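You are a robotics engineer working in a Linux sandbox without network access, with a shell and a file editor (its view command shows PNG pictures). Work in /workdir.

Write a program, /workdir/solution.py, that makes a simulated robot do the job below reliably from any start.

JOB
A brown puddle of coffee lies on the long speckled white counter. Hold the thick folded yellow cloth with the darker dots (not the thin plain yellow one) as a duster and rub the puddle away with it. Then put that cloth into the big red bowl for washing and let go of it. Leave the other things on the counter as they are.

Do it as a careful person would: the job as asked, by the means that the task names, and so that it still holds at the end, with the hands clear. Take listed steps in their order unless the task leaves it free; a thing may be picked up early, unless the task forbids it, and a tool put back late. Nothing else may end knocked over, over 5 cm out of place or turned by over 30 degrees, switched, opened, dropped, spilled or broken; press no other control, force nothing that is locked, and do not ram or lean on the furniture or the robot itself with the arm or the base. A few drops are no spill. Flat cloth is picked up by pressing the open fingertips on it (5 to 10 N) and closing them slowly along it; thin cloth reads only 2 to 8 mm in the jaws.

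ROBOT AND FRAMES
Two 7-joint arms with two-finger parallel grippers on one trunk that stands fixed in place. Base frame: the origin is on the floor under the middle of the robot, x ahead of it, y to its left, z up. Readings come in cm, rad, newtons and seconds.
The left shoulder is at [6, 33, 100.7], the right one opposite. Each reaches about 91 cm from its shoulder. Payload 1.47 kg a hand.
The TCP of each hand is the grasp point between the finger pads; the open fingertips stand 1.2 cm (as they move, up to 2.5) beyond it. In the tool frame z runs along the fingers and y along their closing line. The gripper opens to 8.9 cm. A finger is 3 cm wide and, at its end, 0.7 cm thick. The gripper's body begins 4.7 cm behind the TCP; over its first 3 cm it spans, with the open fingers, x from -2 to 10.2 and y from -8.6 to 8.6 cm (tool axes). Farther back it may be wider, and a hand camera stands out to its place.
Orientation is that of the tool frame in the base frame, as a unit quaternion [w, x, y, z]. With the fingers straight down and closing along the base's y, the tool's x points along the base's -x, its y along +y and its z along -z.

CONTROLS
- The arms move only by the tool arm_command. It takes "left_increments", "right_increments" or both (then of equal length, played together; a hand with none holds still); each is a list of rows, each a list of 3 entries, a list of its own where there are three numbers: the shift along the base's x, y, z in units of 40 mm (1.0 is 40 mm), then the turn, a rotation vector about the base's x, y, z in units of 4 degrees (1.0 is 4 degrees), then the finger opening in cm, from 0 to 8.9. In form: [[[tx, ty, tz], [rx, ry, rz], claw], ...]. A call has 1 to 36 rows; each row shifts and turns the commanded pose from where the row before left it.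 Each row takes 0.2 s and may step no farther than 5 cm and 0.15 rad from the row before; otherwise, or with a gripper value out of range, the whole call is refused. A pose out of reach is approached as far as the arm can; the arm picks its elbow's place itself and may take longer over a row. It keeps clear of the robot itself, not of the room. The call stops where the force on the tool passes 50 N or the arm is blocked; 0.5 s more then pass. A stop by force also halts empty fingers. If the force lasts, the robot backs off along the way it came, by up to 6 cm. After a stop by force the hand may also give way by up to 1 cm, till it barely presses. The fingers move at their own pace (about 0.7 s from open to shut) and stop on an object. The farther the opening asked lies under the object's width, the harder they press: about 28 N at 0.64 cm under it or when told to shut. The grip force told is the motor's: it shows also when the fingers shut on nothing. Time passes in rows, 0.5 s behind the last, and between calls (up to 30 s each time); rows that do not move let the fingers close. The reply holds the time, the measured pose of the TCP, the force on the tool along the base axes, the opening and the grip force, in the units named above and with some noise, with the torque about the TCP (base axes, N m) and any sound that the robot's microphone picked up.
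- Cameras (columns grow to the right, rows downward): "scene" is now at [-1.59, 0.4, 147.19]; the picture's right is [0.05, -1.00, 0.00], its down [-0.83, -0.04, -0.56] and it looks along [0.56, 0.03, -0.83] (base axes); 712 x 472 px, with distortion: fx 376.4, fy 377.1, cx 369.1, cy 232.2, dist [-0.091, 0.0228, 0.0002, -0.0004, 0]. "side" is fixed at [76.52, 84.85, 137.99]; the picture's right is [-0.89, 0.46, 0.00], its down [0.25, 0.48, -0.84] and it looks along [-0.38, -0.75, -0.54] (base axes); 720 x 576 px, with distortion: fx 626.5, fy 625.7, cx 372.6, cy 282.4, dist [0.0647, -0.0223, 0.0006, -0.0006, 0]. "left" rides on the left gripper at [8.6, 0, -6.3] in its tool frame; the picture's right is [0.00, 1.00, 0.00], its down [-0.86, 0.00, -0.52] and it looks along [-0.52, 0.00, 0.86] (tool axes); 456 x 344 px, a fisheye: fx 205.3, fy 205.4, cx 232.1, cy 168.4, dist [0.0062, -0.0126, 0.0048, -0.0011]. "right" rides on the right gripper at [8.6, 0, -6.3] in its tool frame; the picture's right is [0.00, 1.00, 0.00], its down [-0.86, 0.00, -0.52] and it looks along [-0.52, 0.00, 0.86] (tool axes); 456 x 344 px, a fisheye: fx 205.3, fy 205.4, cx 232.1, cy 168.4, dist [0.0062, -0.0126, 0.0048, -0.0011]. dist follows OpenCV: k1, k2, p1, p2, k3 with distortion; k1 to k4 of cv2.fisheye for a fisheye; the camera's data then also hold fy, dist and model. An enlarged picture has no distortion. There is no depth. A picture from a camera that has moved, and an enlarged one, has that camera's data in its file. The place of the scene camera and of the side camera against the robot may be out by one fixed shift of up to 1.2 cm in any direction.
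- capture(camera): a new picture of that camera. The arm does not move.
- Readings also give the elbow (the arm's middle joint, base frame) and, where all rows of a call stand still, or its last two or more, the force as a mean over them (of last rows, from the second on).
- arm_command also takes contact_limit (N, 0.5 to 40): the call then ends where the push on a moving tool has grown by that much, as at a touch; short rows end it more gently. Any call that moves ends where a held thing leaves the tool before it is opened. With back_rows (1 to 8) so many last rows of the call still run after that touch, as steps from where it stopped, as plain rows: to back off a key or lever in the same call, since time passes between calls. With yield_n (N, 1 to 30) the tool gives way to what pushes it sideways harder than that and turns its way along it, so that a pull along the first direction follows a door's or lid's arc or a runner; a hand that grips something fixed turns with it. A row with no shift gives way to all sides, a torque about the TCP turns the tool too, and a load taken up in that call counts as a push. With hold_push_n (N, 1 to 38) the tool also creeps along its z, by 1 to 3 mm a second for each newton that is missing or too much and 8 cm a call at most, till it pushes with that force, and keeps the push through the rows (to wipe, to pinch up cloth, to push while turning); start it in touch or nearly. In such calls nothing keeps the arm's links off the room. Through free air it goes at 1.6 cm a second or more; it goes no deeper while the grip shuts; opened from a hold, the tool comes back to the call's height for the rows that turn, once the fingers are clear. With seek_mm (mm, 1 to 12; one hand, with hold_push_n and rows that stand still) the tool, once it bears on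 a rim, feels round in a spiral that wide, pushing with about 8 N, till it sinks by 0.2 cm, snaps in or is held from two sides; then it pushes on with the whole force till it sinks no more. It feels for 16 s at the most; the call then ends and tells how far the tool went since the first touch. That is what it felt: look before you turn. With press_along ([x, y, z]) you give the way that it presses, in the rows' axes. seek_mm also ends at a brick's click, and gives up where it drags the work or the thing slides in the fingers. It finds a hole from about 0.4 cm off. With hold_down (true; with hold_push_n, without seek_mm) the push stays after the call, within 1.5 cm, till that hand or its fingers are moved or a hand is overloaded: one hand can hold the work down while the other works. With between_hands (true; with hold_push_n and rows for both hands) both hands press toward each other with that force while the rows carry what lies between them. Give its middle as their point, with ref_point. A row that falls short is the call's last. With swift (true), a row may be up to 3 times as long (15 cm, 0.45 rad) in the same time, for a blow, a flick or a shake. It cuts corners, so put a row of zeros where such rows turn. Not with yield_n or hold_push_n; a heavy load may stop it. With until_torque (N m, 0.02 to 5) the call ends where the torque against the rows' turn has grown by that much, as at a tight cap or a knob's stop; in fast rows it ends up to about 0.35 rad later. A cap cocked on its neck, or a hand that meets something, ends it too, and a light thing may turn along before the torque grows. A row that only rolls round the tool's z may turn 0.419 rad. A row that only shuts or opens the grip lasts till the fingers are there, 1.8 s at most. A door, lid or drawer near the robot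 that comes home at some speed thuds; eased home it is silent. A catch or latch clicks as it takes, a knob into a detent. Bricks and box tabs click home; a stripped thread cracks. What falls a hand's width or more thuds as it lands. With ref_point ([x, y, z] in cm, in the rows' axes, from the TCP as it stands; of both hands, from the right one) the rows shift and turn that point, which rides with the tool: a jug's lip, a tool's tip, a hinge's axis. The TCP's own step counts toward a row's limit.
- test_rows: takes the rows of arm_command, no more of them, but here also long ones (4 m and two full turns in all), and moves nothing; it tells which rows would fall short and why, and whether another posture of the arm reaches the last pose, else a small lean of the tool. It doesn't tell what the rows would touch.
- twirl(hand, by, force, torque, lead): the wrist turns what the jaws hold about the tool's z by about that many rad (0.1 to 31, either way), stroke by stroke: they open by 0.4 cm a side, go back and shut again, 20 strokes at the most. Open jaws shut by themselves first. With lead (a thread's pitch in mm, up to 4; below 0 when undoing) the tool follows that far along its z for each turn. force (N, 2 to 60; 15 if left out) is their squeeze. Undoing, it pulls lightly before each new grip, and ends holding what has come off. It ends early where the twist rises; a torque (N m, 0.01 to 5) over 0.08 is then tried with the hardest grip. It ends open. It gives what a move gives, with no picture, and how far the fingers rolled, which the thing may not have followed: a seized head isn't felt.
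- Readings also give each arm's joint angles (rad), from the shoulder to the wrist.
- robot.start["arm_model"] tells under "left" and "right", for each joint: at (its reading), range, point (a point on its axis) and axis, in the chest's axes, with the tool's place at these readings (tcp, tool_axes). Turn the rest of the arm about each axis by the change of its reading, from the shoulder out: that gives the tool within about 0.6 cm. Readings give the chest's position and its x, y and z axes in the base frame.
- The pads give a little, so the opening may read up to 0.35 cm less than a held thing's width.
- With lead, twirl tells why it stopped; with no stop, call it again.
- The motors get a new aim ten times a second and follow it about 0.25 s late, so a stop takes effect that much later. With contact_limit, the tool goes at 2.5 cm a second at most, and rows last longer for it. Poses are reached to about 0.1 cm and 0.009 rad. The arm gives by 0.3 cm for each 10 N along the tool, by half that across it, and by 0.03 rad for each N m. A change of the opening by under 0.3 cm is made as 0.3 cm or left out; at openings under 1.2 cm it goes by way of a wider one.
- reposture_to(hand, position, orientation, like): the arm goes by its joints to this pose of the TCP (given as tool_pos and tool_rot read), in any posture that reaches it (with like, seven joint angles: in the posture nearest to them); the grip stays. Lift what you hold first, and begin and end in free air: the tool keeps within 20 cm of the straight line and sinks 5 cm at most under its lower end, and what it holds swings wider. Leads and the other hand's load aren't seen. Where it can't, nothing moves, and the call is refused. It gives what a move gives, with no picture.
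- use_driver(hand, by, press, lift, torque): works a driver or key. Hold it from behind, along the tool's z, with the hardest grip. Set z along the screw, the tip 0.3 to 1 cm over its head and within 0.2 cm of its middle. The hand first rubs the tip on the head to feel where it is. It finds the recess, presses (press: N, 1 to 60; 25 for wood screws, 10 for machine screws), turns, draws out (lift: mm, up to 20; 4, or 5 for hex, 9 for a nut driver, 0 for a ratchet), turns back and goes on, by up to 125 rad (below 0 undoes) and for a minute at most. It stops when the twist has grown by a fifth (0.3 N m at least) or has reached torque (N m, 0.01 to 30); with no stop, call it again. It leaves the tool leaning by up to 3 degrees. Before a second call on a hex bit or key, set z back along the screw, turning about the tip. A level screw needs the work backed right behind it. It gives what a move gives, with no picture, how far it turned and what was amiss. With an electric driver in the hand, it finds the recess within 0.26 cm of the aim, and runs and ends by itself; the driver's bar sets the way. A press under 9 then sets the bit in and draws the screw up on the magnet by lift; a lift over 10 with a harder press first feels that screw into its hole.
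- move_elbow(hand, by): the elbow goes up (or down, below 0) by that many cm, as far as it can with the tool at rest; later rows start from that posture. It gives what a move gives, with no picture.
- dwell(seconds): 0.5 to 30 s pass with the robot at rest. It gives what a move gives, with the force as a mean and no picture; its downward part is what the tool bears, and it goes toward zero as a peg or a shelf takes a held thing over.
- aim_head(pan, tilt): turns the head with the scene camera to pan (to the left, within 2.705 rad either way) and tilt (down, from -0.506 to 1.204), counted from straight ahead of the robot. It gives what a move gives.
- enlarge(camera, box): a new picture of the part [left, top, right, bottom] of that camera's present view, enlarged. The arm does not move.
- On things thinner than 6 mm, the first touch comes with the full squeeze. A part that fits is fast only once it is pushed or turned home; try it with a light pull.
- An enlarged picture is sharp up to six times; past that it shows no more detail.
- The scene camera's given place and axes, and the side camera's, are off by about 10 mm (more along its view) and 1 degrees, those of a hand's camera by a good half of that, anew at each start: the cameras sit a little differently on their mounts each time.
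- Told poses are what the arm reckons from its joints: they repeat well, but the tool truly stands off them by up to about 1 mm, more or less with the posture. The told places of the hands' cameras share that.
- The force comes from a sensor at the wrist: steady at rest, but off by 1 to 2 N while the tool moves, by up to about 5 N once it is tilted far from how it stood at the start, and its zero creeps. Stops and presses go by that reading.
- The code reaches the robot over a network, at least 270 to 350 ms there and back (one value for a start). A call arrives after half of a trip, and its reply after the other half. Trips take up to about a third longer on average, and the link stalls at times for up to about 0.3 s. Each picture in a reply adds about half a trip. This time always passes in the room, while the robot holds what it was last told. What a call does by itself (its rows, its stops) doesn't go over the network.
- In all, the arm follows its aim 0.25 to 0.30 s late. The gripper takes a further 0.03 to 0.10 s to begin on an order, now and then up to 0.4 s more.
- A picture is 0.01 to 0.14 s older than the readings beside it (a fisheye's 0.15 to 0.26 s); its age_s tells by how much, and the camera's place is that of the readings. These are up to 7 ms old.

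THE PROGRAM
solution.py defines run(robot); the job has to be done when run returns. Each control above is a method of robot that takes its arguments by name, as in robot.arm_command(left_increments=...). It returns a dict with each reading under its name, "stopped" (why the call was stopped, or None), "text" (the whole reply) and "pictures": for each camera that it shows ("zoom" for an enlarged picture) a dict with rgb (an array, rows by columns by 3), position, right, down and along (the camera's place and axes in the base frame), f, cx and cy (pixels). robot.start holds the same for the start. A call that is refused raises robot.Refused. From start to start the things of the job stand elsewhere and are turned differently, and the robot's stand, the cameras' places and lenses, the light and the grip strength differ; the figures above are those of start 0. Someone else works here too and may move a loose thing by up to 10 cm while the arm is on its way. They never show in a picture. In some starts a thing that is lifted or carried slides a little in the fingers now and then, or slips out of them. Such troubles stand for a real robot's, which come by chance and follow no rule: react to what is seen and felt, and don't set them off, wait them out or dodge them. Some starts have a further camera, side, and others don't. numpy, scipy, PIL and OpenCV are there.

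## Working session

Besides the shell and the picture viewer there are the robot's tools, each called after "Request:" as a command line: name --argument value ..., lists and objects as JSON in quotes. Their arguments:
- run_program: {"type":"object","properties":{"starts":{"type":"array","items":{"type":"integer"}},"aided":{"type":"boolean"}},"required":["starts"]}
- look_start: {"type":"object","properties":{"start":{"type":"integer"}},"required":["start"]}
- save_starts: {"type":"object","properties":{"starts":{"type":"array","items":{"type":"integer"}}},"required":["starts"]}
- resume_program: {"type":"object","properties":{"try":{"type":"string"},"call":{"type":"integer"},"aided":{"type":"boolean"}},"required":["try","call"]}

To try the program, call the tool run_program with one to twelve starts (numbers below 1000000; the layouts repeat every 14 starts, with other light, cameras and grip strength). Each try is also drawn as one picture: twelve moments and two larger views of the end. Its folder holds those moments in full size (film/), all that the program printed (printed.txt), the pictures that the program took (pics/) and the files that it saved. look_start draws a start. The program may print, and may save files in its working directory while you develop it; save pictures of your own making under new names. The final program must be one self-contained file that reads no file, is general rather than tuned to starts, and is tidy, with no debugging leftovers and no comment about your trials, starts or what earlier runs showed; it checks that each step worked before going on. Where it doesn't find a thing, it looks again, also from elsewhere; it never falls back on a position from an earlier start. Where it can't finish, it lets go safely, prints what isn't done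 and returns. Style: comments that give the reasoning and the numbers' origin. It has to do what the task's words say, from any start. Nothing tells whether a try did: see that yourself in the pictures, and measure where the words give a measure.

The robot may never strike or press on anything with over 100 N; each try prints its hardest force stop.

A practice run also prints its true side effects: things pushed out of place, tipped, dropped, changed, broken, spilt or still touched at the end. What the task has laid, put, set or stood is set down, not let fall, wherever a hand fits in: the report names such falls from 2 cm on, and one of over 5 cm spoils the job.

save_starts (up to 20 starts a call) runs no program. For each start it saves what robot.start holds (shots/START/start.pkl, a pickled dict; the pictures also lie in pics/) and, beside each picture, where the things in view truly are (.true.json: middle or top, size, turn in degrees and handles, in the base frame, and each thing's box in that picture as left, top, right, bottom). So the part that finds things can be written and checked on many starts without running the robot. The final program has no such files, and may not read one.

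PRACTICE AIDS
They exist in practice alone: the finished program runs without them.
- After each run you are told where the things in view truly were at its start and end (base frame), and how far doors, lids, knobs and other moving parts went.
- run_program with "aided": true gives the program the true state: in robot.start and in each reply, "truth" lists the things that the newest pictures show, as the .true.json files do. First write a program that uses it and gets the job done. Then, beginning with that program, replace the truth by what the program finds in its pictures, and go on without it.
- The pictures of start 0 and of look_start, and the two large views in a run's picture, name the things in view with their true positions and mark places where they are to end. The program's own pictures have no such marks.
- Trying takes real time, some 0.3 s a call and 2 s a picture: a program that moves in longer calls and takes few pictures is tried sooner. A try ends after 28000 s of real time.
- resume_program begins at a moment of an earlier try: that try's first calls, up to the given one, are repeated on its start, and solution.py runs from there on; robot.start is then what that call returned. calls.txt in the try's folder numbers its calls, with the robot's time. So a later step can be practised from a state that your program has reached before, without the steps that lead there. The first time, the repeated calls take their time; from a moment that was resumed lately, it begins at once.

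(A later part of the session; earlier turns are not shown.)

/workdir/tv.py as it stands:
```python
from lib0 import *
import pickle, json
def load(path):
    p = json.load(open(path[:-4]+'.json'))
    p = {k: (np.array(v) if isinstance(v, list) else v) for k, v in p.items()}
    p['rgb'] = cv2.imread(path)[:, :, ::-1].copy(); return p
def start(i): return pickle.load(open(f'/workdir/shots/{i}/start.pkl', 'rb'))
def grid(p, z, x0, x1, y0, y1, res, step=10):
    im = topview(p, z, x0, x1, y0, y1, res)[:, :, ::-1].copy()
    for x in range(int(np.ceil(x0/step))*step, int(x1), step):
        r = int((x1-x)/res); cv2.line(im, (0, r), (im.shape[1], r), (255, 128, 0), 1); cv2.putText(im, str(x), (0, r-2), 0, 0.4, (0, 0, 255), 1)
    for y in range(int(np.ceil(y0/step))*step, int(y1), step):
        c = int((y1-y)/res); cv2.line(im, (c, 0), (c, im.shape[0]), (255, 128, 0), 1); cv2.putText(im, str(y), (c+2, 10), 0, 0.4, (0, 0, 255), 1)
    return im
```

View /workdir/v/a.png

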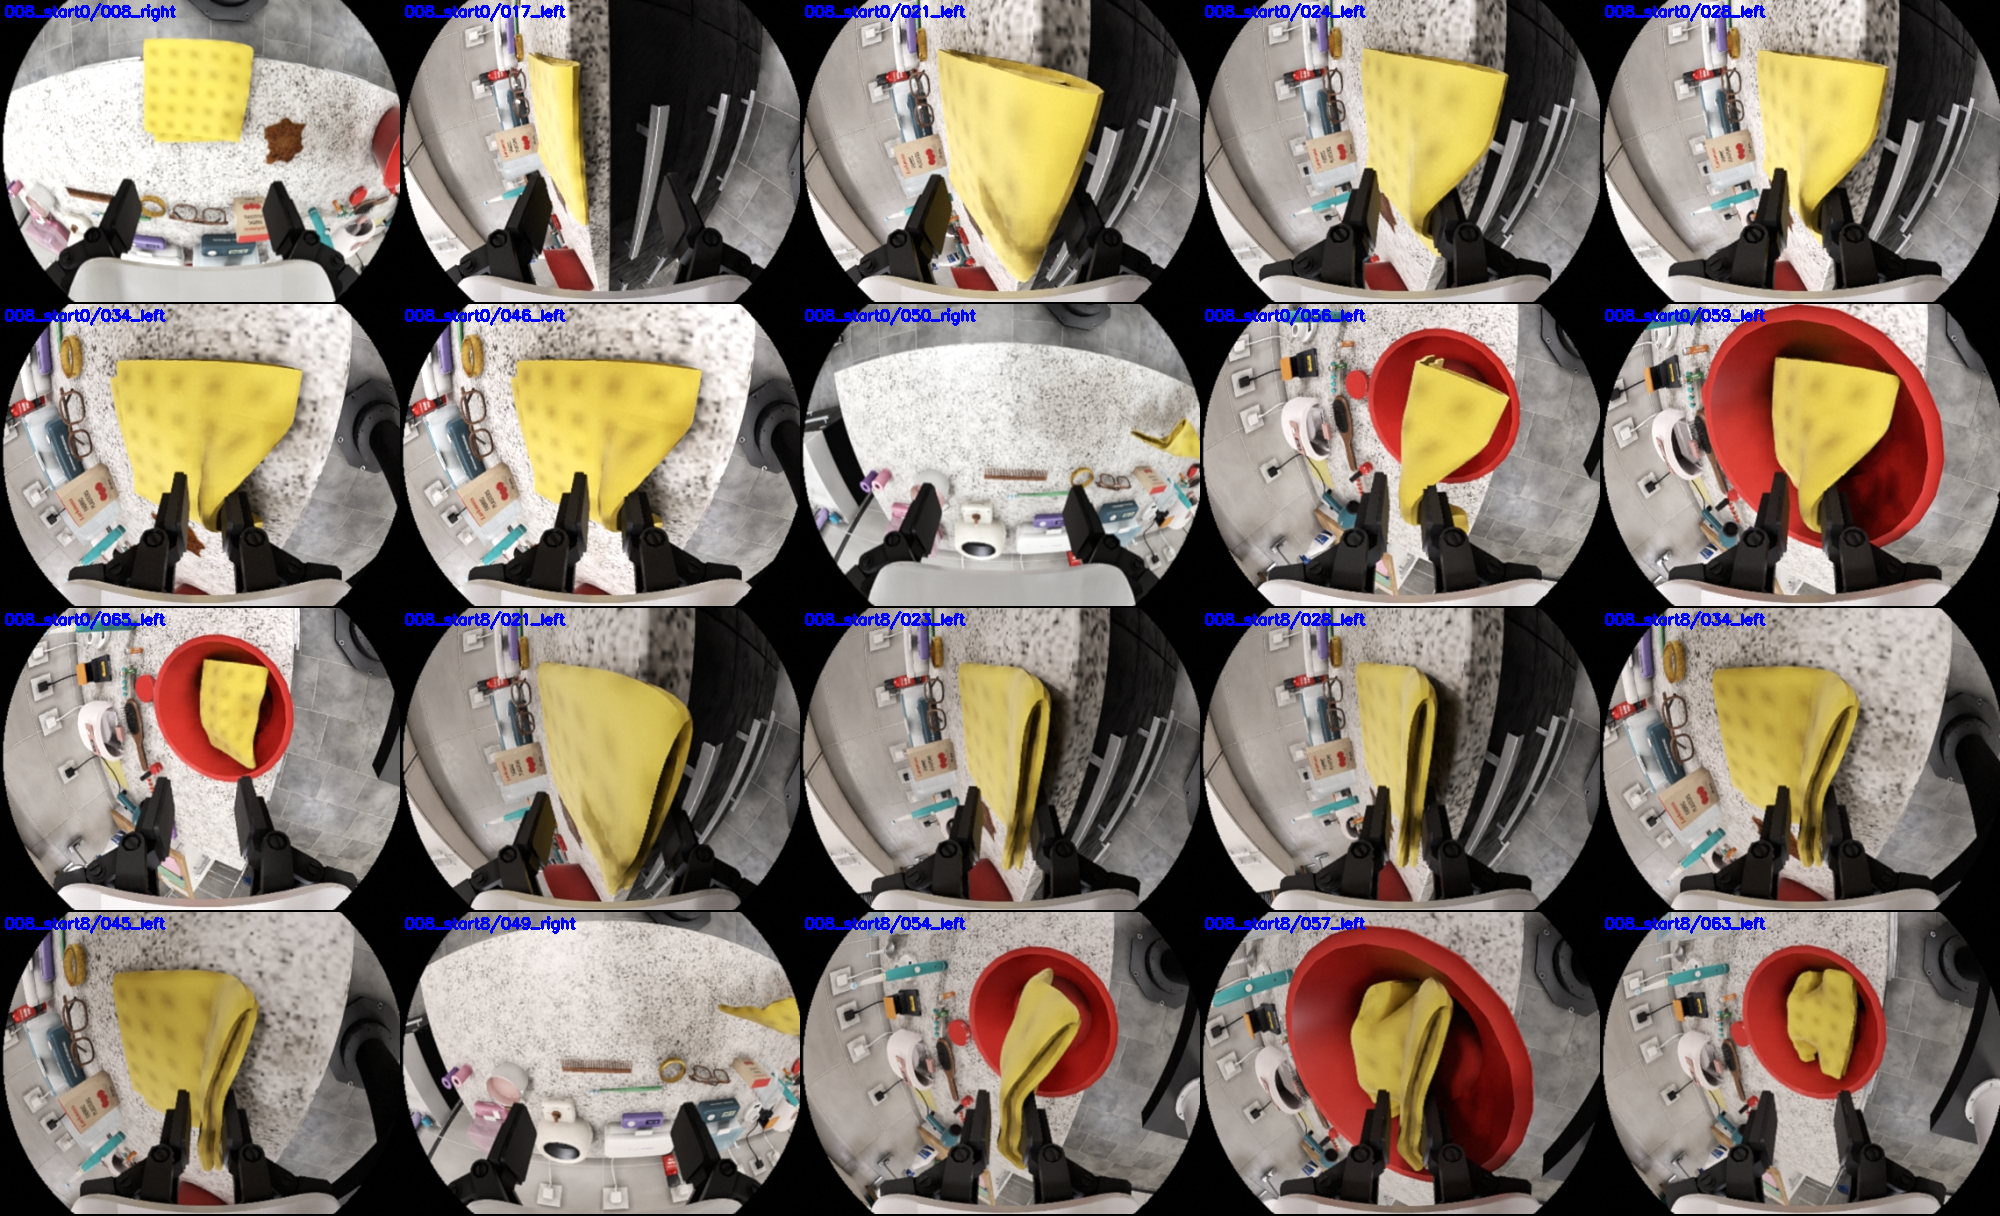

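View /workdir/runs/008_start8/film.png

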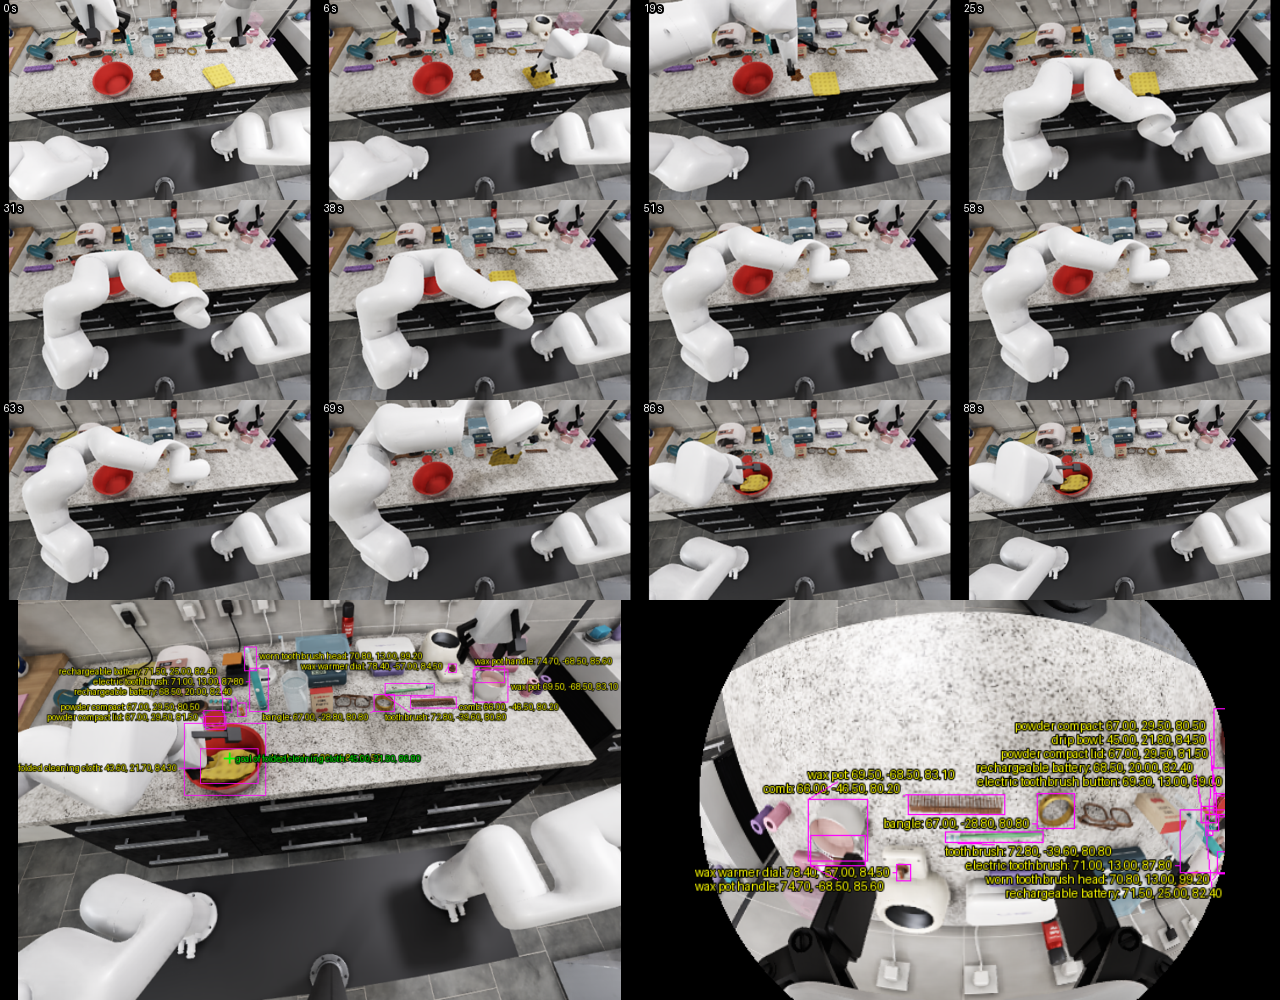

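```bash
cd /workdir; cat > see.py <<'EOF'
from collections import namedtuple

import cv2
import numpy as np
from scipy.spatial.transform import Rotation as Rot

CLOTH_SIDE, CLOTH_THICK = 16.4, 2.0
BOWL_RADIUS, BOWL_HEIGHT = 11.1, 9.1
WORKSPACE = (20, 100, -85, 85)

Cloth = namedtuple('Cloth', 'centre yaw size fill outline dots')


def project(pic, points):
    d = points - pic['position']
    x, y, z = d @ pic['right'], d @ pic['down'], d @ pic['along']
    k = pic.get('dist')
    r = np.hypot(x, y) + 1e-9
    angle = np.arctan2(r, z)
    if pic.get('model') == 'fisheye':
        bent = angle * np.polyval([k[3], k[2], k[1], k[0], 1], angle ** 2)
        a, b = x / r * bent, y / r * bent
    else:
        a, b = x / np.maximum(z, 0.1), y / np.maximum(z, 0.1)
        if k is not None:
            r2 = a * a + b * b
            gain = np.polyval([k[4], k[1], k[0], 1], r2)
            a, b = (a * gain + 2 * k[2] * a * b + k[3] * (r2 + 2 * a * a),
                    b * gain + 2 * k[3] * a * b + k[2] * (r2 + 2 * b * b))
    u, v = pic['f'] * a + pic['cx'], pic.get('fy', pic['f']) * b + pic['cy']
    rows, cols = pic['rgb'].shape[:2]
    seen = (angle < 1.07) & (u >= 0) & (u <= cols - 1) & (v >= 0) & (v <= rows - 1)
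    return u.astype(np.float32), v.astype(np.float32), seen


class Plan:
    CELL = 0.2

    def __init__(self, pic, z, area=WORKSPACE):
        self.origin = np.array([area[0], area[2]], float)
        self.x, self.y = np.meshgrid(np.arange(area[0], area[1], self.CELL),
                                     np.arange(area[2], area[3], self.CELL), indexing='ij')
        u, v, self.seen = project(pic, np.dstack([self.x, self.y, np.full_like(self.x, z)]))
        rgb = cv2.remap(pic['rgb'], u, v, cv2.INTER_LINEAR).astype(np.float32)
        rgb[~self.seen] = 0
        self.rgb = rgb / white_of(pic)
        self.hue, self.sat, self.val = cv2.split(cv2.cvtColor(self.rgb, cv2.COLOR_RGB2HSV))

    def coloured(self, hue, spread, sat, val=0.15):
        return (abs((self.hue - hue + 180) % 360 - 180) < spread) & (self.sat > sat) & (self.val > val)

    def yellow(self):
        return self.coloured(53, 14, 0.3, 0.25)

    def red(self):
        return self.coloured(0, 13, 0.45)

    def brown(self):
        return self.coloured(25, 14, 0.35)

    def blur(self, image, cm):
        return cv2.GaussianBlur(image.astype(np.float32), (0, 0), cm / self.CELL)

    def disc(self, radius):
        n = 2 * round(radius / self.CELL) + 1
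        return cv2.getStructuringElement(cv2.MORPH_ELLIPSE, (n, n))

    def blobs(self, mask, thinnest, least, most):
        mask = cv2.morphologyEx(mask.astype(np.uint8), cv2.MORPH_CLOSE, self.disc(0.4))
        mask = cv2.morphologyEx(mask, cv2.MORPH_OPEN, self.disc(thinnest / 2))
        count, labels, stats, _ = cv2.connectedComponentsWithStats(mask)
        return [labels == i for i in range(1, count) if least < stats[i, cv2.CC_STAT_AREA] * self.CELL ** 2 < most]

    def points(self, mask):
        return np.column_stack([self.x[mask], self.y[mask]]).astype(np.float32)


def white_of(pic):
    px = cv2.blur(pic['rgb'], (5, 5))[::3, ::3].reshape(-1, 3).astype(np.float32) + 1
    px = px[px.min(1) > 0.7 * px.max(1)]
    if len(px) < 100:
        return np.float32([220, 220, 220])
    return np.median(px[px.sum(1) >= np.percentile(px.sum(1), 70)], axis=0)
EOF
cat > t1.py <<'EOF'
from see import *
from tv import start
import json
TR={i:json.load(open(f'shots/{i}/pics/000_scene.true.json'))['things'] for i in range(20)}
for i in range(0,20):
    s=start(i)
    for cam in ('scene','left','right'):
        pic=s['pictures'][cam]; p=Plan(pic,82,(20,115,-85,95))
        out=f'{i} {cam:5s} W{white_of(pic).round()}'
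        for b in p.blobs(p.yellow(),1.2,25,900):
            P=p.points(b); inner=cv2.erode(b.astype(np.uint8),p.disc(1.4))>0
            if inner.sum()<20: continue
            l=p.rgb[...,0]+p.rgb[...,1]
            w=inner.astype(np.float32); bg=p.blur(l*w,1.2)/np.maximum(p.blur(w,1.2),1e-3)
            d=p.blur(l,0.3)/np.maximum(bg,1e-3)-1
            mins=inner&(d==cv2.erode(d,p.disc(1.0)))&(d<-0.012)
            out+=f' | {P.mean(0).round()} A{b.sum()*.04:.0f} h{np.median(p.hue[b]):.0f} s{np.median(p.sat[b]):.2f} v{np.median(p.val[b]):.2f} sd{d[inner].std():.3f} n{mins.sum()}'
        if i%2==0: print(out)
EOF
python3 t1.py
```

```text
0 scene W[207. 202. 198.] | [ 52. -37.] A254 h54 s0.49 v1.07 sd0.017 n23 | [98. 68.] A185 h52 s0.39 v0.87 sd0.170 n6
0 left  W[241. 234. 230.] | [ 51. -36.] A239 h63 s0.39 v1.08 sd0.030 n17
0 right W[225. 223. 219.] | [ 50. -37.] A225 h54 s0.49 v1.12 sd0.014 n20
2 scene W[212. 216. 217.] | [ 54. -24.] A262 h54 s0.49 v1.06 sd0.017 n21 | [100.  74.] A41 h52 s0.36 v0.90 sd0.010 n0
2 left  W[211. 207. 205.] | [ 53. -24.] A252 h54 s0.46 v1.15 sd0.024 n20
2 right W[206. 206. 205.] | [ 53. -23.] A235 h54 s0.50 v1.09 sd0.017 n20
4 scene W[251. 250. 251.] | [ 56. -29.] A273 h60 s0.45 v1.02 sd0.008 n24 | [104.  71.] A43 h52 s0.36 v0.89 sd0.012 n0
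4 left  W[207. 203. 201.] | [ 54. -26.] A227 h54 s0.46 v1.17 sd0.012 n23
4 right W[216. 204. 190.] | [ 53. -29.] A242 h55 s0.51 v1.15 sd0.017 n25
6 scene W[207. 210. 212.] | [ 51. -49.] A261 h53 s0.51 v1.05 sd0.023 n26 | [104.  59.] A233 h51 s0.41 v0.85 sd0.105 n6
6 left  W[214. 209. 207.] | [ 50. -47.] A245 h53 s0.41 v1.14 sd0.034 n16
6 right W[244. 240. 233.] | [ 50. -47.] A233 h60 s0.47 v1.05 sd0.011 n21
8 scene W[217. 232. 244.] | [ 44. -38.] A244 h53 s0.50 v1.06 sd0.018 n21 | [92. 65.] A189 h52 s0.38 v0.87 sd0.120 n3
8 left  W[191. 182. 177.] | [ 44. -39.] A229 h54 s0.45 v1.18 sd0.023 n17 | [92. 64.] A103 h54 s0.34 v0.94 sd0.066 n1
8 right W[218. 210. 204.] | [ 44. -40.] A239 h54 s0.51 v1.07 sd0.017 n23
10 scene W[195. 192. 190.] | [ 49. -28.] A255 h54 s0.51 v1.06 sd0.019 n28 | [98. 60.] A191 h52 s0.39 v0.88 sd0.142 n2
10 left  W[200. 197. 194.] | [ 49. -26.] A238 h54 s0.47 v1.12 sd0.022 n20 | [96. 66.] A41 h52 s0.33 v0.94 sd0.029 n0
10 right W[214. 224. 230.] | [ 48. -26.] A236 h54 s0.50 v1.11 sd0.017 n23
12 scene W[222. 221. 217.] | [ 43. -25.] A244 h54 s0.51 v1.08 sd0.016 n22 | [93. 65.] A196 h52 s0.39 v0.86 sd0.103 n5
12 left  W[212. 206. 200.] | [ 43. -26.] A249 h54 s0.47 v1.08 sd0.015 n19 | [89. 65.] A36 h53 s0.33 v0.93 sd0.022 n0
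12 right W[224. 219. 222.] | [ 42. -27.] A220 h55 s0.51 v1.08 sd0.017 n21 | [89. 60.] A37 h53 s0.32 v0.92 sd0.042 n1
14 scene W[233. 225. 223.] | [ 52. -36.] A254 h54 s0.48 v1.08 sd0.015 n24 | [100.  71.] A138 h52 s0.37 v0.87 sd0.144 n2
14 left  W[211. 209. 206.] | [ 51. -36.] A243 h54 s0.41 v1.18 sd0.035 n19
14 right W[219. 217. 213.] | [ 50. -36.] A218 h54 s0.48 v1.11 sd0.014 n20
16 scene W[233. 231. 232.] | [ 54. -23.] A248 h53 s0.51 v1.05 sd0.018 n23 | [100.  67.] A188 h52 s0.38 v0.89 sd0.152 n2
16 left  W[203. 194. 191.] | [ 53. -22.] A231 h54 s0.48 v1.17 sd0.024 n20 | [93. 66.] A65 h53 s0.33 v0.94 sd0.051 n0
16 right W[207. 199. 191.] | [ 54. -24.] A243 h54 s0.52 v1.10 sd0.018 n23 | [96. 68.] A38 h52 s0.32 v0.90 sd0.031 n1
18 scene W[232. 225. 218.] | [ 54. -30.] A260 h54 s0.49 v1.07 sd0.016 n24 | [100.  60.] A174 h52 s0.36 v0.92 sd0.129 n3
18 left  W[187. 178. 172.] | [ 54. -27.] A241 h55 s0.47 v1.14 sd0.013 n24
18 right W[206. 192. 179.] | [ 54. -29.] A243 h55 s0.50 v1.11 sd0.017 n25
```

```bash
cd /workdir; cat >> see.py <<'EOF'


def find_cloth(pic, top, area=WORKSPACE):
    plan = Plan(pic, top + CLOTH_THICK, area)
    found = []
    for blob in plan.blobs(plan.yellow(), 1.2, 60, 600):
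        inner = cv2.erode(blob.astype(np.uint8), plan.disc(1.4)) > 0
        light = plan.rgb[..., 0] + plan.rgb[..., 1]
        shade = plan.blur(light, 0.3) * plan.blur(inner, 1.2) / (plan.blur(light * inner, 1.2) + 1e-6)
        dots = np.count_nonzero(inner & (shade < 0.99) & (shade == cv2.erode(shade, plan.disc(1.0))))
        points = plan.points(blob)
        centre, size, angle = cv2.minAreaRect(points)
        found.append(Cloth(np.array(centre), (angle + 45) % 90 - 45, size,
                           len(points) * plan.CELL ** 2 / (size[0] * size[1]), points, dots))
    return max(found, key=lambda c: c.dots, default=None)


def find_edge(pic, top, area):
    plan = Plan(pic, top, area)
    light = np.minimum(plan.blur(plan.val, 0.2), 1.0)
    usable = cv2.erode((plan.seen & (plan.sat < 0.25)).astype(np.uint8), plan.disc(0.6)) > 0
    middle = (area[2] + area[3]) / 2
    best = (0, 0, 0)
    for angle in np.arange(-15, 15.1, 0.5):
        row = np.round((plan.x + (plan.y - middle) * np.tan(np.radians(angle)) - area[0]) / plan.CELL).astype(int)
        ok = usable & (row >= 0) & (row < len(plan.x))
        count = np.bincount(row[ok], minlength=len(plan.x))
        profile = np.bincount(row[ok], light[ok], len(plan.x)) / np.maximum(count, 1)
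        for i in range(5, len(profile) - 30):
            if count[i - 5:i + 30].min() > 40:
                step = profile[i:i + 5].mean() - profile[i - 5:i].mean()
                if step > best[0] and profile[i + 2:i + 30].min() > 0.65:
                    best = (step, area[0] + (i - 0.5) * plan.CELL, angle)
    return best


def find_bowl(pic, top, area=WORKSPACE):
    plan = Plan(pic, top + BOWL_HEIGHT, area)
    red = plan.red().astype(np.float32)
    n = int((BOWL_RADIUS + 1.5) / plan.CELL)
    r = np.hypot(*np.mgrid[-n:n + 1, -n:n + 1]) * plan.CELL - BOWL_RADIUS
    inside, outside = (r > -1.5) & (r <= 0), (r > 0) & (r <= 1.5)
    score = cv2.filter2D(red, -1, inside / inside.sum() - outside / outside.sum(), borderType=cv2.BORDER_CONSTANT)
    at = np.unravel_index(score.argmax(), score.shape)
    return np.array([plan.x[at], plan.y[at]]), score[at]


def find_puddle(pic, top, area=WORKSPACE):
    plan = Plan(pic, top, area)
    found = []
    for blob in plan.blobs(plan.brown(), 2.0, 12, 250):
        around = (cv2.dilate(blob.astype(np.uint8), plan.disc(3.5)) > cv2.dilate(blob.astype(np.uint8), plan.disc(1.5))) & plan.seen
        bare = np.mean((plan.sat[around] < 0.2) & (plan.blur(plan.val, 0.5)[around] > 0.6))
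        found.append((bare, plan.points(blob)))
    return sorted(found, key=lambda a: -a[0])
EOF
cat > t2.py <<'EOF'
from see import *
from tv import start
import json,time
TR={i:json.load(open(f'shots/{i}/pics/000_scene.true.json'))['things'] for i in range(20)}
for i in range(0,20):
    s=start(i); tc=TR[i][0]; tb=TR[i][1]
    for cam in ('scene','left','right'):
        pic=s['pictures'][cam]; t=time.time()
        c=find_cloth(pic,80); b,sc=find_bowl(pic,80); e=find_edge(pic,80,(20,65,-30,30)); pu=find_puddle(pic,80)
        print(f"{i:2d} {cam:5s} cloth {(c.centre-tc['centre'][:2]).round(1)} {(c.yaw-tc['yaw']+45)%90-45:.0f} {np.round(c.size,1)} f{c.fill:.2f} n{c.dots} bowl {(b-tb['centre'][:2]).round(1)} {sc:.2f} edge {np.round(e,2)} pud", [(round(a,2),P.mean(0).round().astype(int).tolist(),int(len(P)*.04)) for a,P in pu[:2]] , np.ptp(pu[0][1],axis=0).round(1))
print(time.time()-t)
EOF
python3 t2.py | sed 's/np.float64//g'
```

```text
 0 scene cloth [0.1 1.1] 0 [16.7 16.2] f0.94 n23 bowl [-0.3 -0.6] 0.68 edge [ 0.53 39.5   2.5 ] pud [((1.0), [56, 3], 54), ((0.48), [79, 57], 24)] [9.  8.2]
 0 left  cloth [-1.  2.] 0 [15.8 16.1] f0.94 n18 bowl [-1.1  0. ] 0.77 edge [ 0.34 39.7   0.5 ] pud [((1.0), [54, 3], 52), ((1.0), [71, -41], 33)] [9. 8.]
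 0 right cloth [-1.8  1.2] -1 [15.6 15.3] f0.94 n20 bowl [-0.9 -2.2] 0.63 edge [ 0.31 40.3  -0.5 ] pud [((1.0), [54, 2], 48)] [8.4 7.6]
 1 scene cloth [-3.3  1.4] -0 [15.8 16.1] f0.93 n23 bowl [-2.6 -1.5] 0.69 edge [ 0.48 36.9   1.  ] pud [((1.0), [53, -2], 50), ((0.68), [69, -45], 13)] [8.8 7.8]
 1 left  cloth [-0.7  4.3] 2 [15.5 16.1] f0.91 n19 bowl [-0.6  0.7] 0.77 edge [ 0.41 40.3   0.  ] pud [((1.0), [55, -1], 48), ((1.0), [71, -43], 29)] [8.6 7.6]
 1 right cloth [-1.9  0.8] -0 [15.8 15.8] f0.93 n25 bowl [-1.8 -2.3] 0.55 edge [ 0.32 39.3   1.  ] pud [((1.0), [54, -2], 48)] [8.4 7.6]
 2 scene cloth [-0.8 -0.5] -2 [17.  16.5] f0.93 n21 bowl [1.  0.1] 0.77 edge [ 0.5 39.5 -1.5] pud [((1.0), [56, 2], 56), ((0.89), [71, -48], 13)] [9.2 8.4]
 2 left  cloth [-1.5 -0.1] 0 [16.1 16.6] f0.94 n20 bowl [-0.6 -0.5] 0.85 edge [ 0.34 38.3   2.5 ] pud [((1.0), [54, 2], 53), ((1.0), [71, -44], 37)] [8.8 8.2]
 2 right cloth [-1.3 -0. ] -1 [15.9 15.7] f0.94 n20 bowl [-0.  -1.9] 0.68 edge [ 0.32 40.3  -0.5 ] pud [((1.0), [55, 2], 51)] [8.8 7.8]
 3 scene cloth [-1.6 -0.7] -1 [16.4 16.5] f0.94 n27 bowl [-0.9 -1.8] 0.77 edge [ 0.27 34.7   1.5 ] pud [((0.99), [49, -3], 53), ((0.89), [66, -52], 18)] [9. 8.]
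 3 left  cloth [-0.8  3. ] 2 [15.4 15.6] f0.94 n23 bowl [-0.1 -0.8] 0.73 edge [ 0.35 34.7   2.  ] pud [((0.99), [50, -1], 46), ((0.58), [98, 23], 24)] [8.4 7.4]
 3 right cloth [-0.7  0.2] -1 [16.3 16.2] f0.93 n26 bowl [-0.3  0.2] 0.87 edge [ 0.43 35.1   0.  ] pud [((0.99), [50, -2], 56), ((0.99), [66, -47], 42)] [9.4 8.2]
 4 scene cloth [0.8 0.1] 0 [16.8 17.1] f0.95 n24 bowl [1.1 1.4] 0.70 edge [ 0.51 45.3   0.  ] pud [((1.0), [62, -2], 58)] [9.4 8.6]
 4 left  cloth [-1.6  2.6] 1 [15.6 15.3] f0.95 n23 bowl [-0.5 -0.6] 0.54 edge [ 0.35 44.7   0.  ] pud [((1.0), [59, -2], 45)] [8.4 7.4]
 4 right cloth [-2.   0.5] 2 [15.8 16. ] f0.96 n25 bowl [-1.7 -1. ] 0.79 edge [ 0.55 43.7   0.5 ] pud [((1.0), [59, -2], 52), ((0.58), [83, 47], 13)] [9. 8.]
 5 scene cloth [0.8 0.4] 2 [16.7 16.9] f0.93 n25 bowl [ 0.5 -0.4] 0.78 edge [ 0.45 35.7   1.  ] pud [((1.0), [52, -2], 54), ((0.97), [70, -49], 34)] [9.2 8.2]
 5 left  cloth [-0.3  1.9] -0 [15.2 16.3] f0.95 n23 bowl [ 0.1 -0.8] 0.65 edge [ 0.36 36.3   0.5 ] pud [((1.0), [50, -2], 50), ((1.0), [67, -47], 32)] [8.6 7.8]
 5 right cloth [-1.3  0.5] -1 [15.4 15.9] f0.94 n25 bowl [-0.5 -0.2] 0.88 edge [ 0.35 34.9  -0.5 ] pud [((1.0), [50, -2], 52), ((0.67), [74, 49], 15)] [8.8 8. ]
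 6 scene cloth [ 0.2 -0.5] -1 [16.6 16.9] f0.93 n26 bowl [ 1.  -0.8] 0.70 edge [ 0.38 40.5   0.  ] pud [((1.0), [57, -8], 54), ((1.0), [73, -55], 30)] [9.2 8. ]
 6 left  cloth [-0.8  1.6] -1 [16.4 16. ] f0.94 n16 bowl [-0.   0.4] 0.83 edge [ 0.28 40.1   0.  ] pud [((1.0), [55, -7], 54), ((1.0), [71, -53], 32)] [9.  8.2]
 6 right cloth [-0.5  1.1] 0 [16.1 15.5] f0.93 n21 bowl [-0.6 -1.4] 0.69 edge [ 0.4 40.1  0. ] pud [((1.0), [55, -7], 52), ((0.85), [71, -55], 16)] [8.8 8. ]
 7 scene cloth [ 0.1 -0. ] -0 [16.5 16.9] f0.94 n25 bowl [ 0.4 -0.2] 0.85 edge [ 0.48 39.7   0.  ] pud [((1.0), [56, -2], 53), ((0.64), [80, 48], 39)] [9.  8.2]
 7 left  cloth [-0.5  1.3] 0 [15.9 16. ] f0.94 n24 bowl [ 0.2 -0.8] 0.72 edge [ 0.3 40.7  0. ] pud [((1.0), [55, -2], 46)] [8.4 7.4]
 7 right cloth [ 0.4 -0.7] -0 [16.1 15.9] f0.94 n25 bowl [ 0.6 -1.4] 0.82 edge [ 0.38 41.3   0.  ] pud [((1.0), [56, -3], 52)] [8.6 8. ]
 8 scene cloth [-0.3  2.6] 2 [16.  16.3] f0.94 n21 bowl [-1.   1.1] 0.78 edge [ 0.26 34.5   0.5 ] pud [((1.0), [50, -1], 50), ((0.64), [73, 50], 32)] [8.8 7.8]
 8 left  cloth [-0.5  2. ] 1 [15.5 16. ] f0.92 n17 bowl [-0.4 -0.1] 0.86 edge [ 0.43 35.5   0.5 ] pud [((1.0), [50, -2], 51), ((1.0), [66, -46], 32)] [8.8 8. ]
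 8 right cloth [-0.9  0.3] -0 [16.  16.2] f0.92 n23 bowl [-0.6  0.3] 0.69 edge [ 0.35 34.9   0.  ] pud [((1.0), [50, -2], 53)] [9.  8.2]
 9 scene cloth [-0.3  3.8] 1 [16.4 16.1] f0.83 n24 bowl [0.2 1.8] 0.87 edge [ 0.4 39.5  2.5] pud [((1.0), [56, -5], 53), ((0.5), [80, 49], 31)] [9.  8.2]
 9 left  cloth [-1.   2.7] -1 [15.5 16.9] f0.90 n19 bowl [-0.8 -0.6] 0.71 edge [ 0.33 38.9  -1.5 ] pud [((1.0), [54, -7], 48), ((0.95), [71, -52], 22)] [8.6 7.8]
 9 right cloth [-2.   1.6] 4 [15.5 15.6] f0.91 n20 bowl [-2.  -4.6] 0.47 edge [ 0.34 39.3   1.  ] pud [((1.0), [53, -8], 45)] [8.  7.4]
10 scene cloth [ 0.  -1.3] 2 [16.3 16.8] f0.93 n28 bowl [-0.2 -2.4] 0.66 edge [ 0.52 39.3  -0.5 ] pud [((1.0), [56, -4], 54), ((0.65), [73, -54], 15)] [9.  8.2]
10 left  cloth [-0.2  1.3] -1 [15.7 16.4] f0.92 n20 bowl [ 0.2 -0.4] 0.78 edge [ 0.31 40.9   0.  ] pud [((1.0), [55, -2], 52), ((1.0), [72, -47], 35)] [8.8 8. ]
10 right cloth [-1.2  0.8] -0 [15.9 16.1] f0.93 n23 bowl [-0.6 -0.2] 0.77 edge [ 0.35 39.7   0.5 ] pud [((1.0), [55, -2], 51)] [8.6 8. ]
11 scene cloth [-1.  -0.9] -0 [16.3 17.6] f0.93 n26 bowl [-1.6 -0.1] 0.76 edge [ 0.26 38.3  -2.  ] pud [((1.0), [55, -3], 57), ((0.82), [73, -53], 22)] [9.4 8.4]
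11 left  cloth [-1.9  2.6] -0 [15. 16.] f0.93 n18 bowl [-0.4 -1.3] 0.51 edge [ 0.32 40.1  -0.5 ] pud [((1.0), [54, -2], 49)] [8.6 7.6]
11 right cloth [-0.5  0.4] -0 [15.5 16.3] f0.94 n22 bowl [ 0.2 -0.5] 0.80 edge [ 0.32 40.9   1.  ] pud [((1.0), [55, -2], 51), ((0.74), [72, -51], 16)] [8.8 8. ]
12 scene cloth [-1.6  2.4] -1 [15.6 16.6] f0.95 n22 bowl [-1.   1.6] 0.87 edge [ 0.43 33.7   0.  ] pud [((1.0), [49, 0], 53), ((0.9), [66, -49], 13)] [8.8 8. ]
12 left  cloth [-1.8  0.9] 1 [16.4 16.6] f0.91 n19 bowl [-1.2 -0.2] 0.79 edge [ 0.4 34.5  0.5] pud [((1.0), [49, -3], 51), ((0.61), [98, 24], 28)] [8.6 8. ]
12 right cloth [-2.2  0.3] -1 [15.  15.9] f0.93 n21 bowl [-0.8 -2.6] 0.56 edge [ 0.36 34.1  -1.  ] pud [((1.0), [48, -3], 47)] [8.4 7.6]
13 scene cloth [0.1 0.4] -0 [16.5 16.9] f0.93 n25 bowl [ 2.  -0.2] 0.84 edge [ 0.49 40.5   0.  ] pud [((1.0), [57, -7], 56), ((0.74), [73, -51], 22)] [9.2 8.4]
13 left  cloth [-0.7  1.8] 0 [15.8 16. ] f0.93 n23 bowl [0.2 0. ] 0.80 edge [ 0.34 40.7   0.  ] pud [((1.0), [55, -7], 46)] [8.4 7.4]
13 right cloth [-1.1 -0.5] -1 [16.1 16.1] f0.94 n25 bowl [-0.2 -1. ] 0.87 edge [ 0.35 39.9   0.  ] pud [((1.0), [55, -8], 52), ((0.65), [80, 43], 23)] [8.6 8. ]
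14 scene cloth [0.2 1.5] -1 [16.8 16.1] f0.94 n24 bowl [1.1 0.4] 0.76 edge [ 0.48 40.1   1.  ] pud [((1.0), [57, 4], 54), ((0.88), [73, -46], 12)] [9.  8.2]
14 left  cloth [-1.5  1.9] -1 [15.8 16.3] f0.94 n19 bowl [-0.3 -0.2] 0.75 edge [ 0.38 39.9  -0.5 ] pud [((1.0), [55, 3], 52), ((1.0), [71, -42], 33)] [8.8 8. ]
14 right cloth [-1.7  1.4] -0 [15.3 15.1] f0.95 n20 bowl [-0.3 -2.8] 0.47 edge [ 0.37 40.1   0.  ] pud [((1.0), [54, 2], 45)] [8.2 7.6]
15 scene cloth [-3.1  0.8] 0 [16.2 16.4] f0.93 n27 bowl [-2.4 -0.5] 0.90 edge [ 0.49 37.1   0.  ] pud [((1.0), [53, -2], 53), ((0.8), [69, -42], 15)] [9.  8.2]
15 left  cloth [-0.   0.6] -1 [16.  17.1] f0.91 n21 bowl [-0.6 -1.7] 0.70 edge [ 0.34 40.9   0.  ] pud [((1.0), [55, -3], 49), ((1.0), [72, -48], 28)] [8.6 7.8]
15 right cloth [-1.1  0.7] -0 [15.4 15.6] f0.93 n22 bowl [-0.4 -4.3] 0.49 edge [ 0.36 40.5   0.5 ] pud [((1.0), [55, -3], 47)] [8.4 7.6]
16 scene cloth [-0.9  0.1] -1 [16.5 16.2] f0.93 n23 bowl [ 0.4 -1.1] 0.84 edge [ 0.28 39.9  -2.  ] pud [((1.0), [56, 2], 53), ((0.6), [80, 51], 50)] [9. 8.]
16 left  cloth [-1.9  1.6] -0 [15.5 15.7] f0.95 n20 bowl [-0.6 -1.1] 0.60 edge [ 0.33 39.9  -0.5 ] pud [((1.0), [54, 2], 49), ((1.0), [70, -41], 33)] [8.6 7.8]
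16 right cloth [-1.  -0.5] 0 [16.3 15.9] f0.94 n23 bowl [-0.8 -1.3] 0.75 edge [ 0.3 40.1  1. ] pud [((1.0), [54, 2], 51)] [8.6 8. ]
17 scene cloth [0.8 0.3] -1 [16.7 16.7] f0.94 n25 bowl [1.7 0.8] 0.73 edge [ 0.46 35.9  -0.5 ] pud [((1.0), [52, -2], 56), ((0.9), [69, -51], 23)] [9.4 8.2]
17 left  cloth [-0.   0.9] 3 [16.  16.1] f0.93 n25 bowl [-0.7 -1.6] 0.68 edge [ 0.36 35.5   1.  ] pud [((1.0), [67, -47], 27), ((1.0), [50, -3], 49)] [ 2.2 13.8]
17 right cloth [-0.6 -0.8] -1 [16.4 16.2] f0.94 n26 bowl [-0.1  0.2] 0.79 edge [ 0.35 34.9   0.  ] pud [((1.0), [50, -3], 53), ((0.8), [67, -49], 30)] [9.  8.2]
18 scene cloth [-1.2 -0.6] 2 [16.6 16.6] f0.94 n24 bowl [-1.7 -2. ] 0.66 edge [ 0.53 42.5  -0.5 ] pud [((1.0), [59, -3], 52), ((0.9), [77, -52], 22)] [9. 8.]
18 left  cloth [-1.5  1.7] 2 [16.  15.6] f0.96 n24 bowl [-0.7  0. ] 0.75 edge [ 0.37 44.7   0.  ] pud [((1.0), [59, -2], 49)] [8.4 7.8]
18 right cloth [-1.4 -0.3] 2 [16.  15.8] f0.96 n25 bowl [-1.5 -1.8] 0.74 edge [ 0.38 44.1   2.  ] pud [((1.0), [59, -3], 53), ((0.63), [82, 46], 43)] [9.  8.2]
19 scene cloth [-1.3  1.4] 2 [16.  16.4] f0.93 n25 bowl [-1.5 -1. ] 0.61 edge [ 0.5 33.7  2.5] pud [((1.0), [49, -2], 52), ((0.97), [67, -46], 42)] [9.  8.2]
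19 left  cloth [-0.9 -0.2] -0 [15.9 16.9] f0.95 n24 bowl [-0.3 -0.6] 0.95 edge [ 0.44 34.9   0.  ] pud [((1.0), [50, -3], 56), ((1.0), [66, -49], 41)] [9.4 8.4]
19 right cloth [-1.5  1. ] -0 [15.6 16. ] f0.94 n25 bowl [-0.5  1. ] 0.86 edge [ 0.42 34.7   0.  ] pud [((1.0), [49, -2], 53), ((0.79), [65, -47], 27)] [9.  8.2]
0.21582436561584473
```

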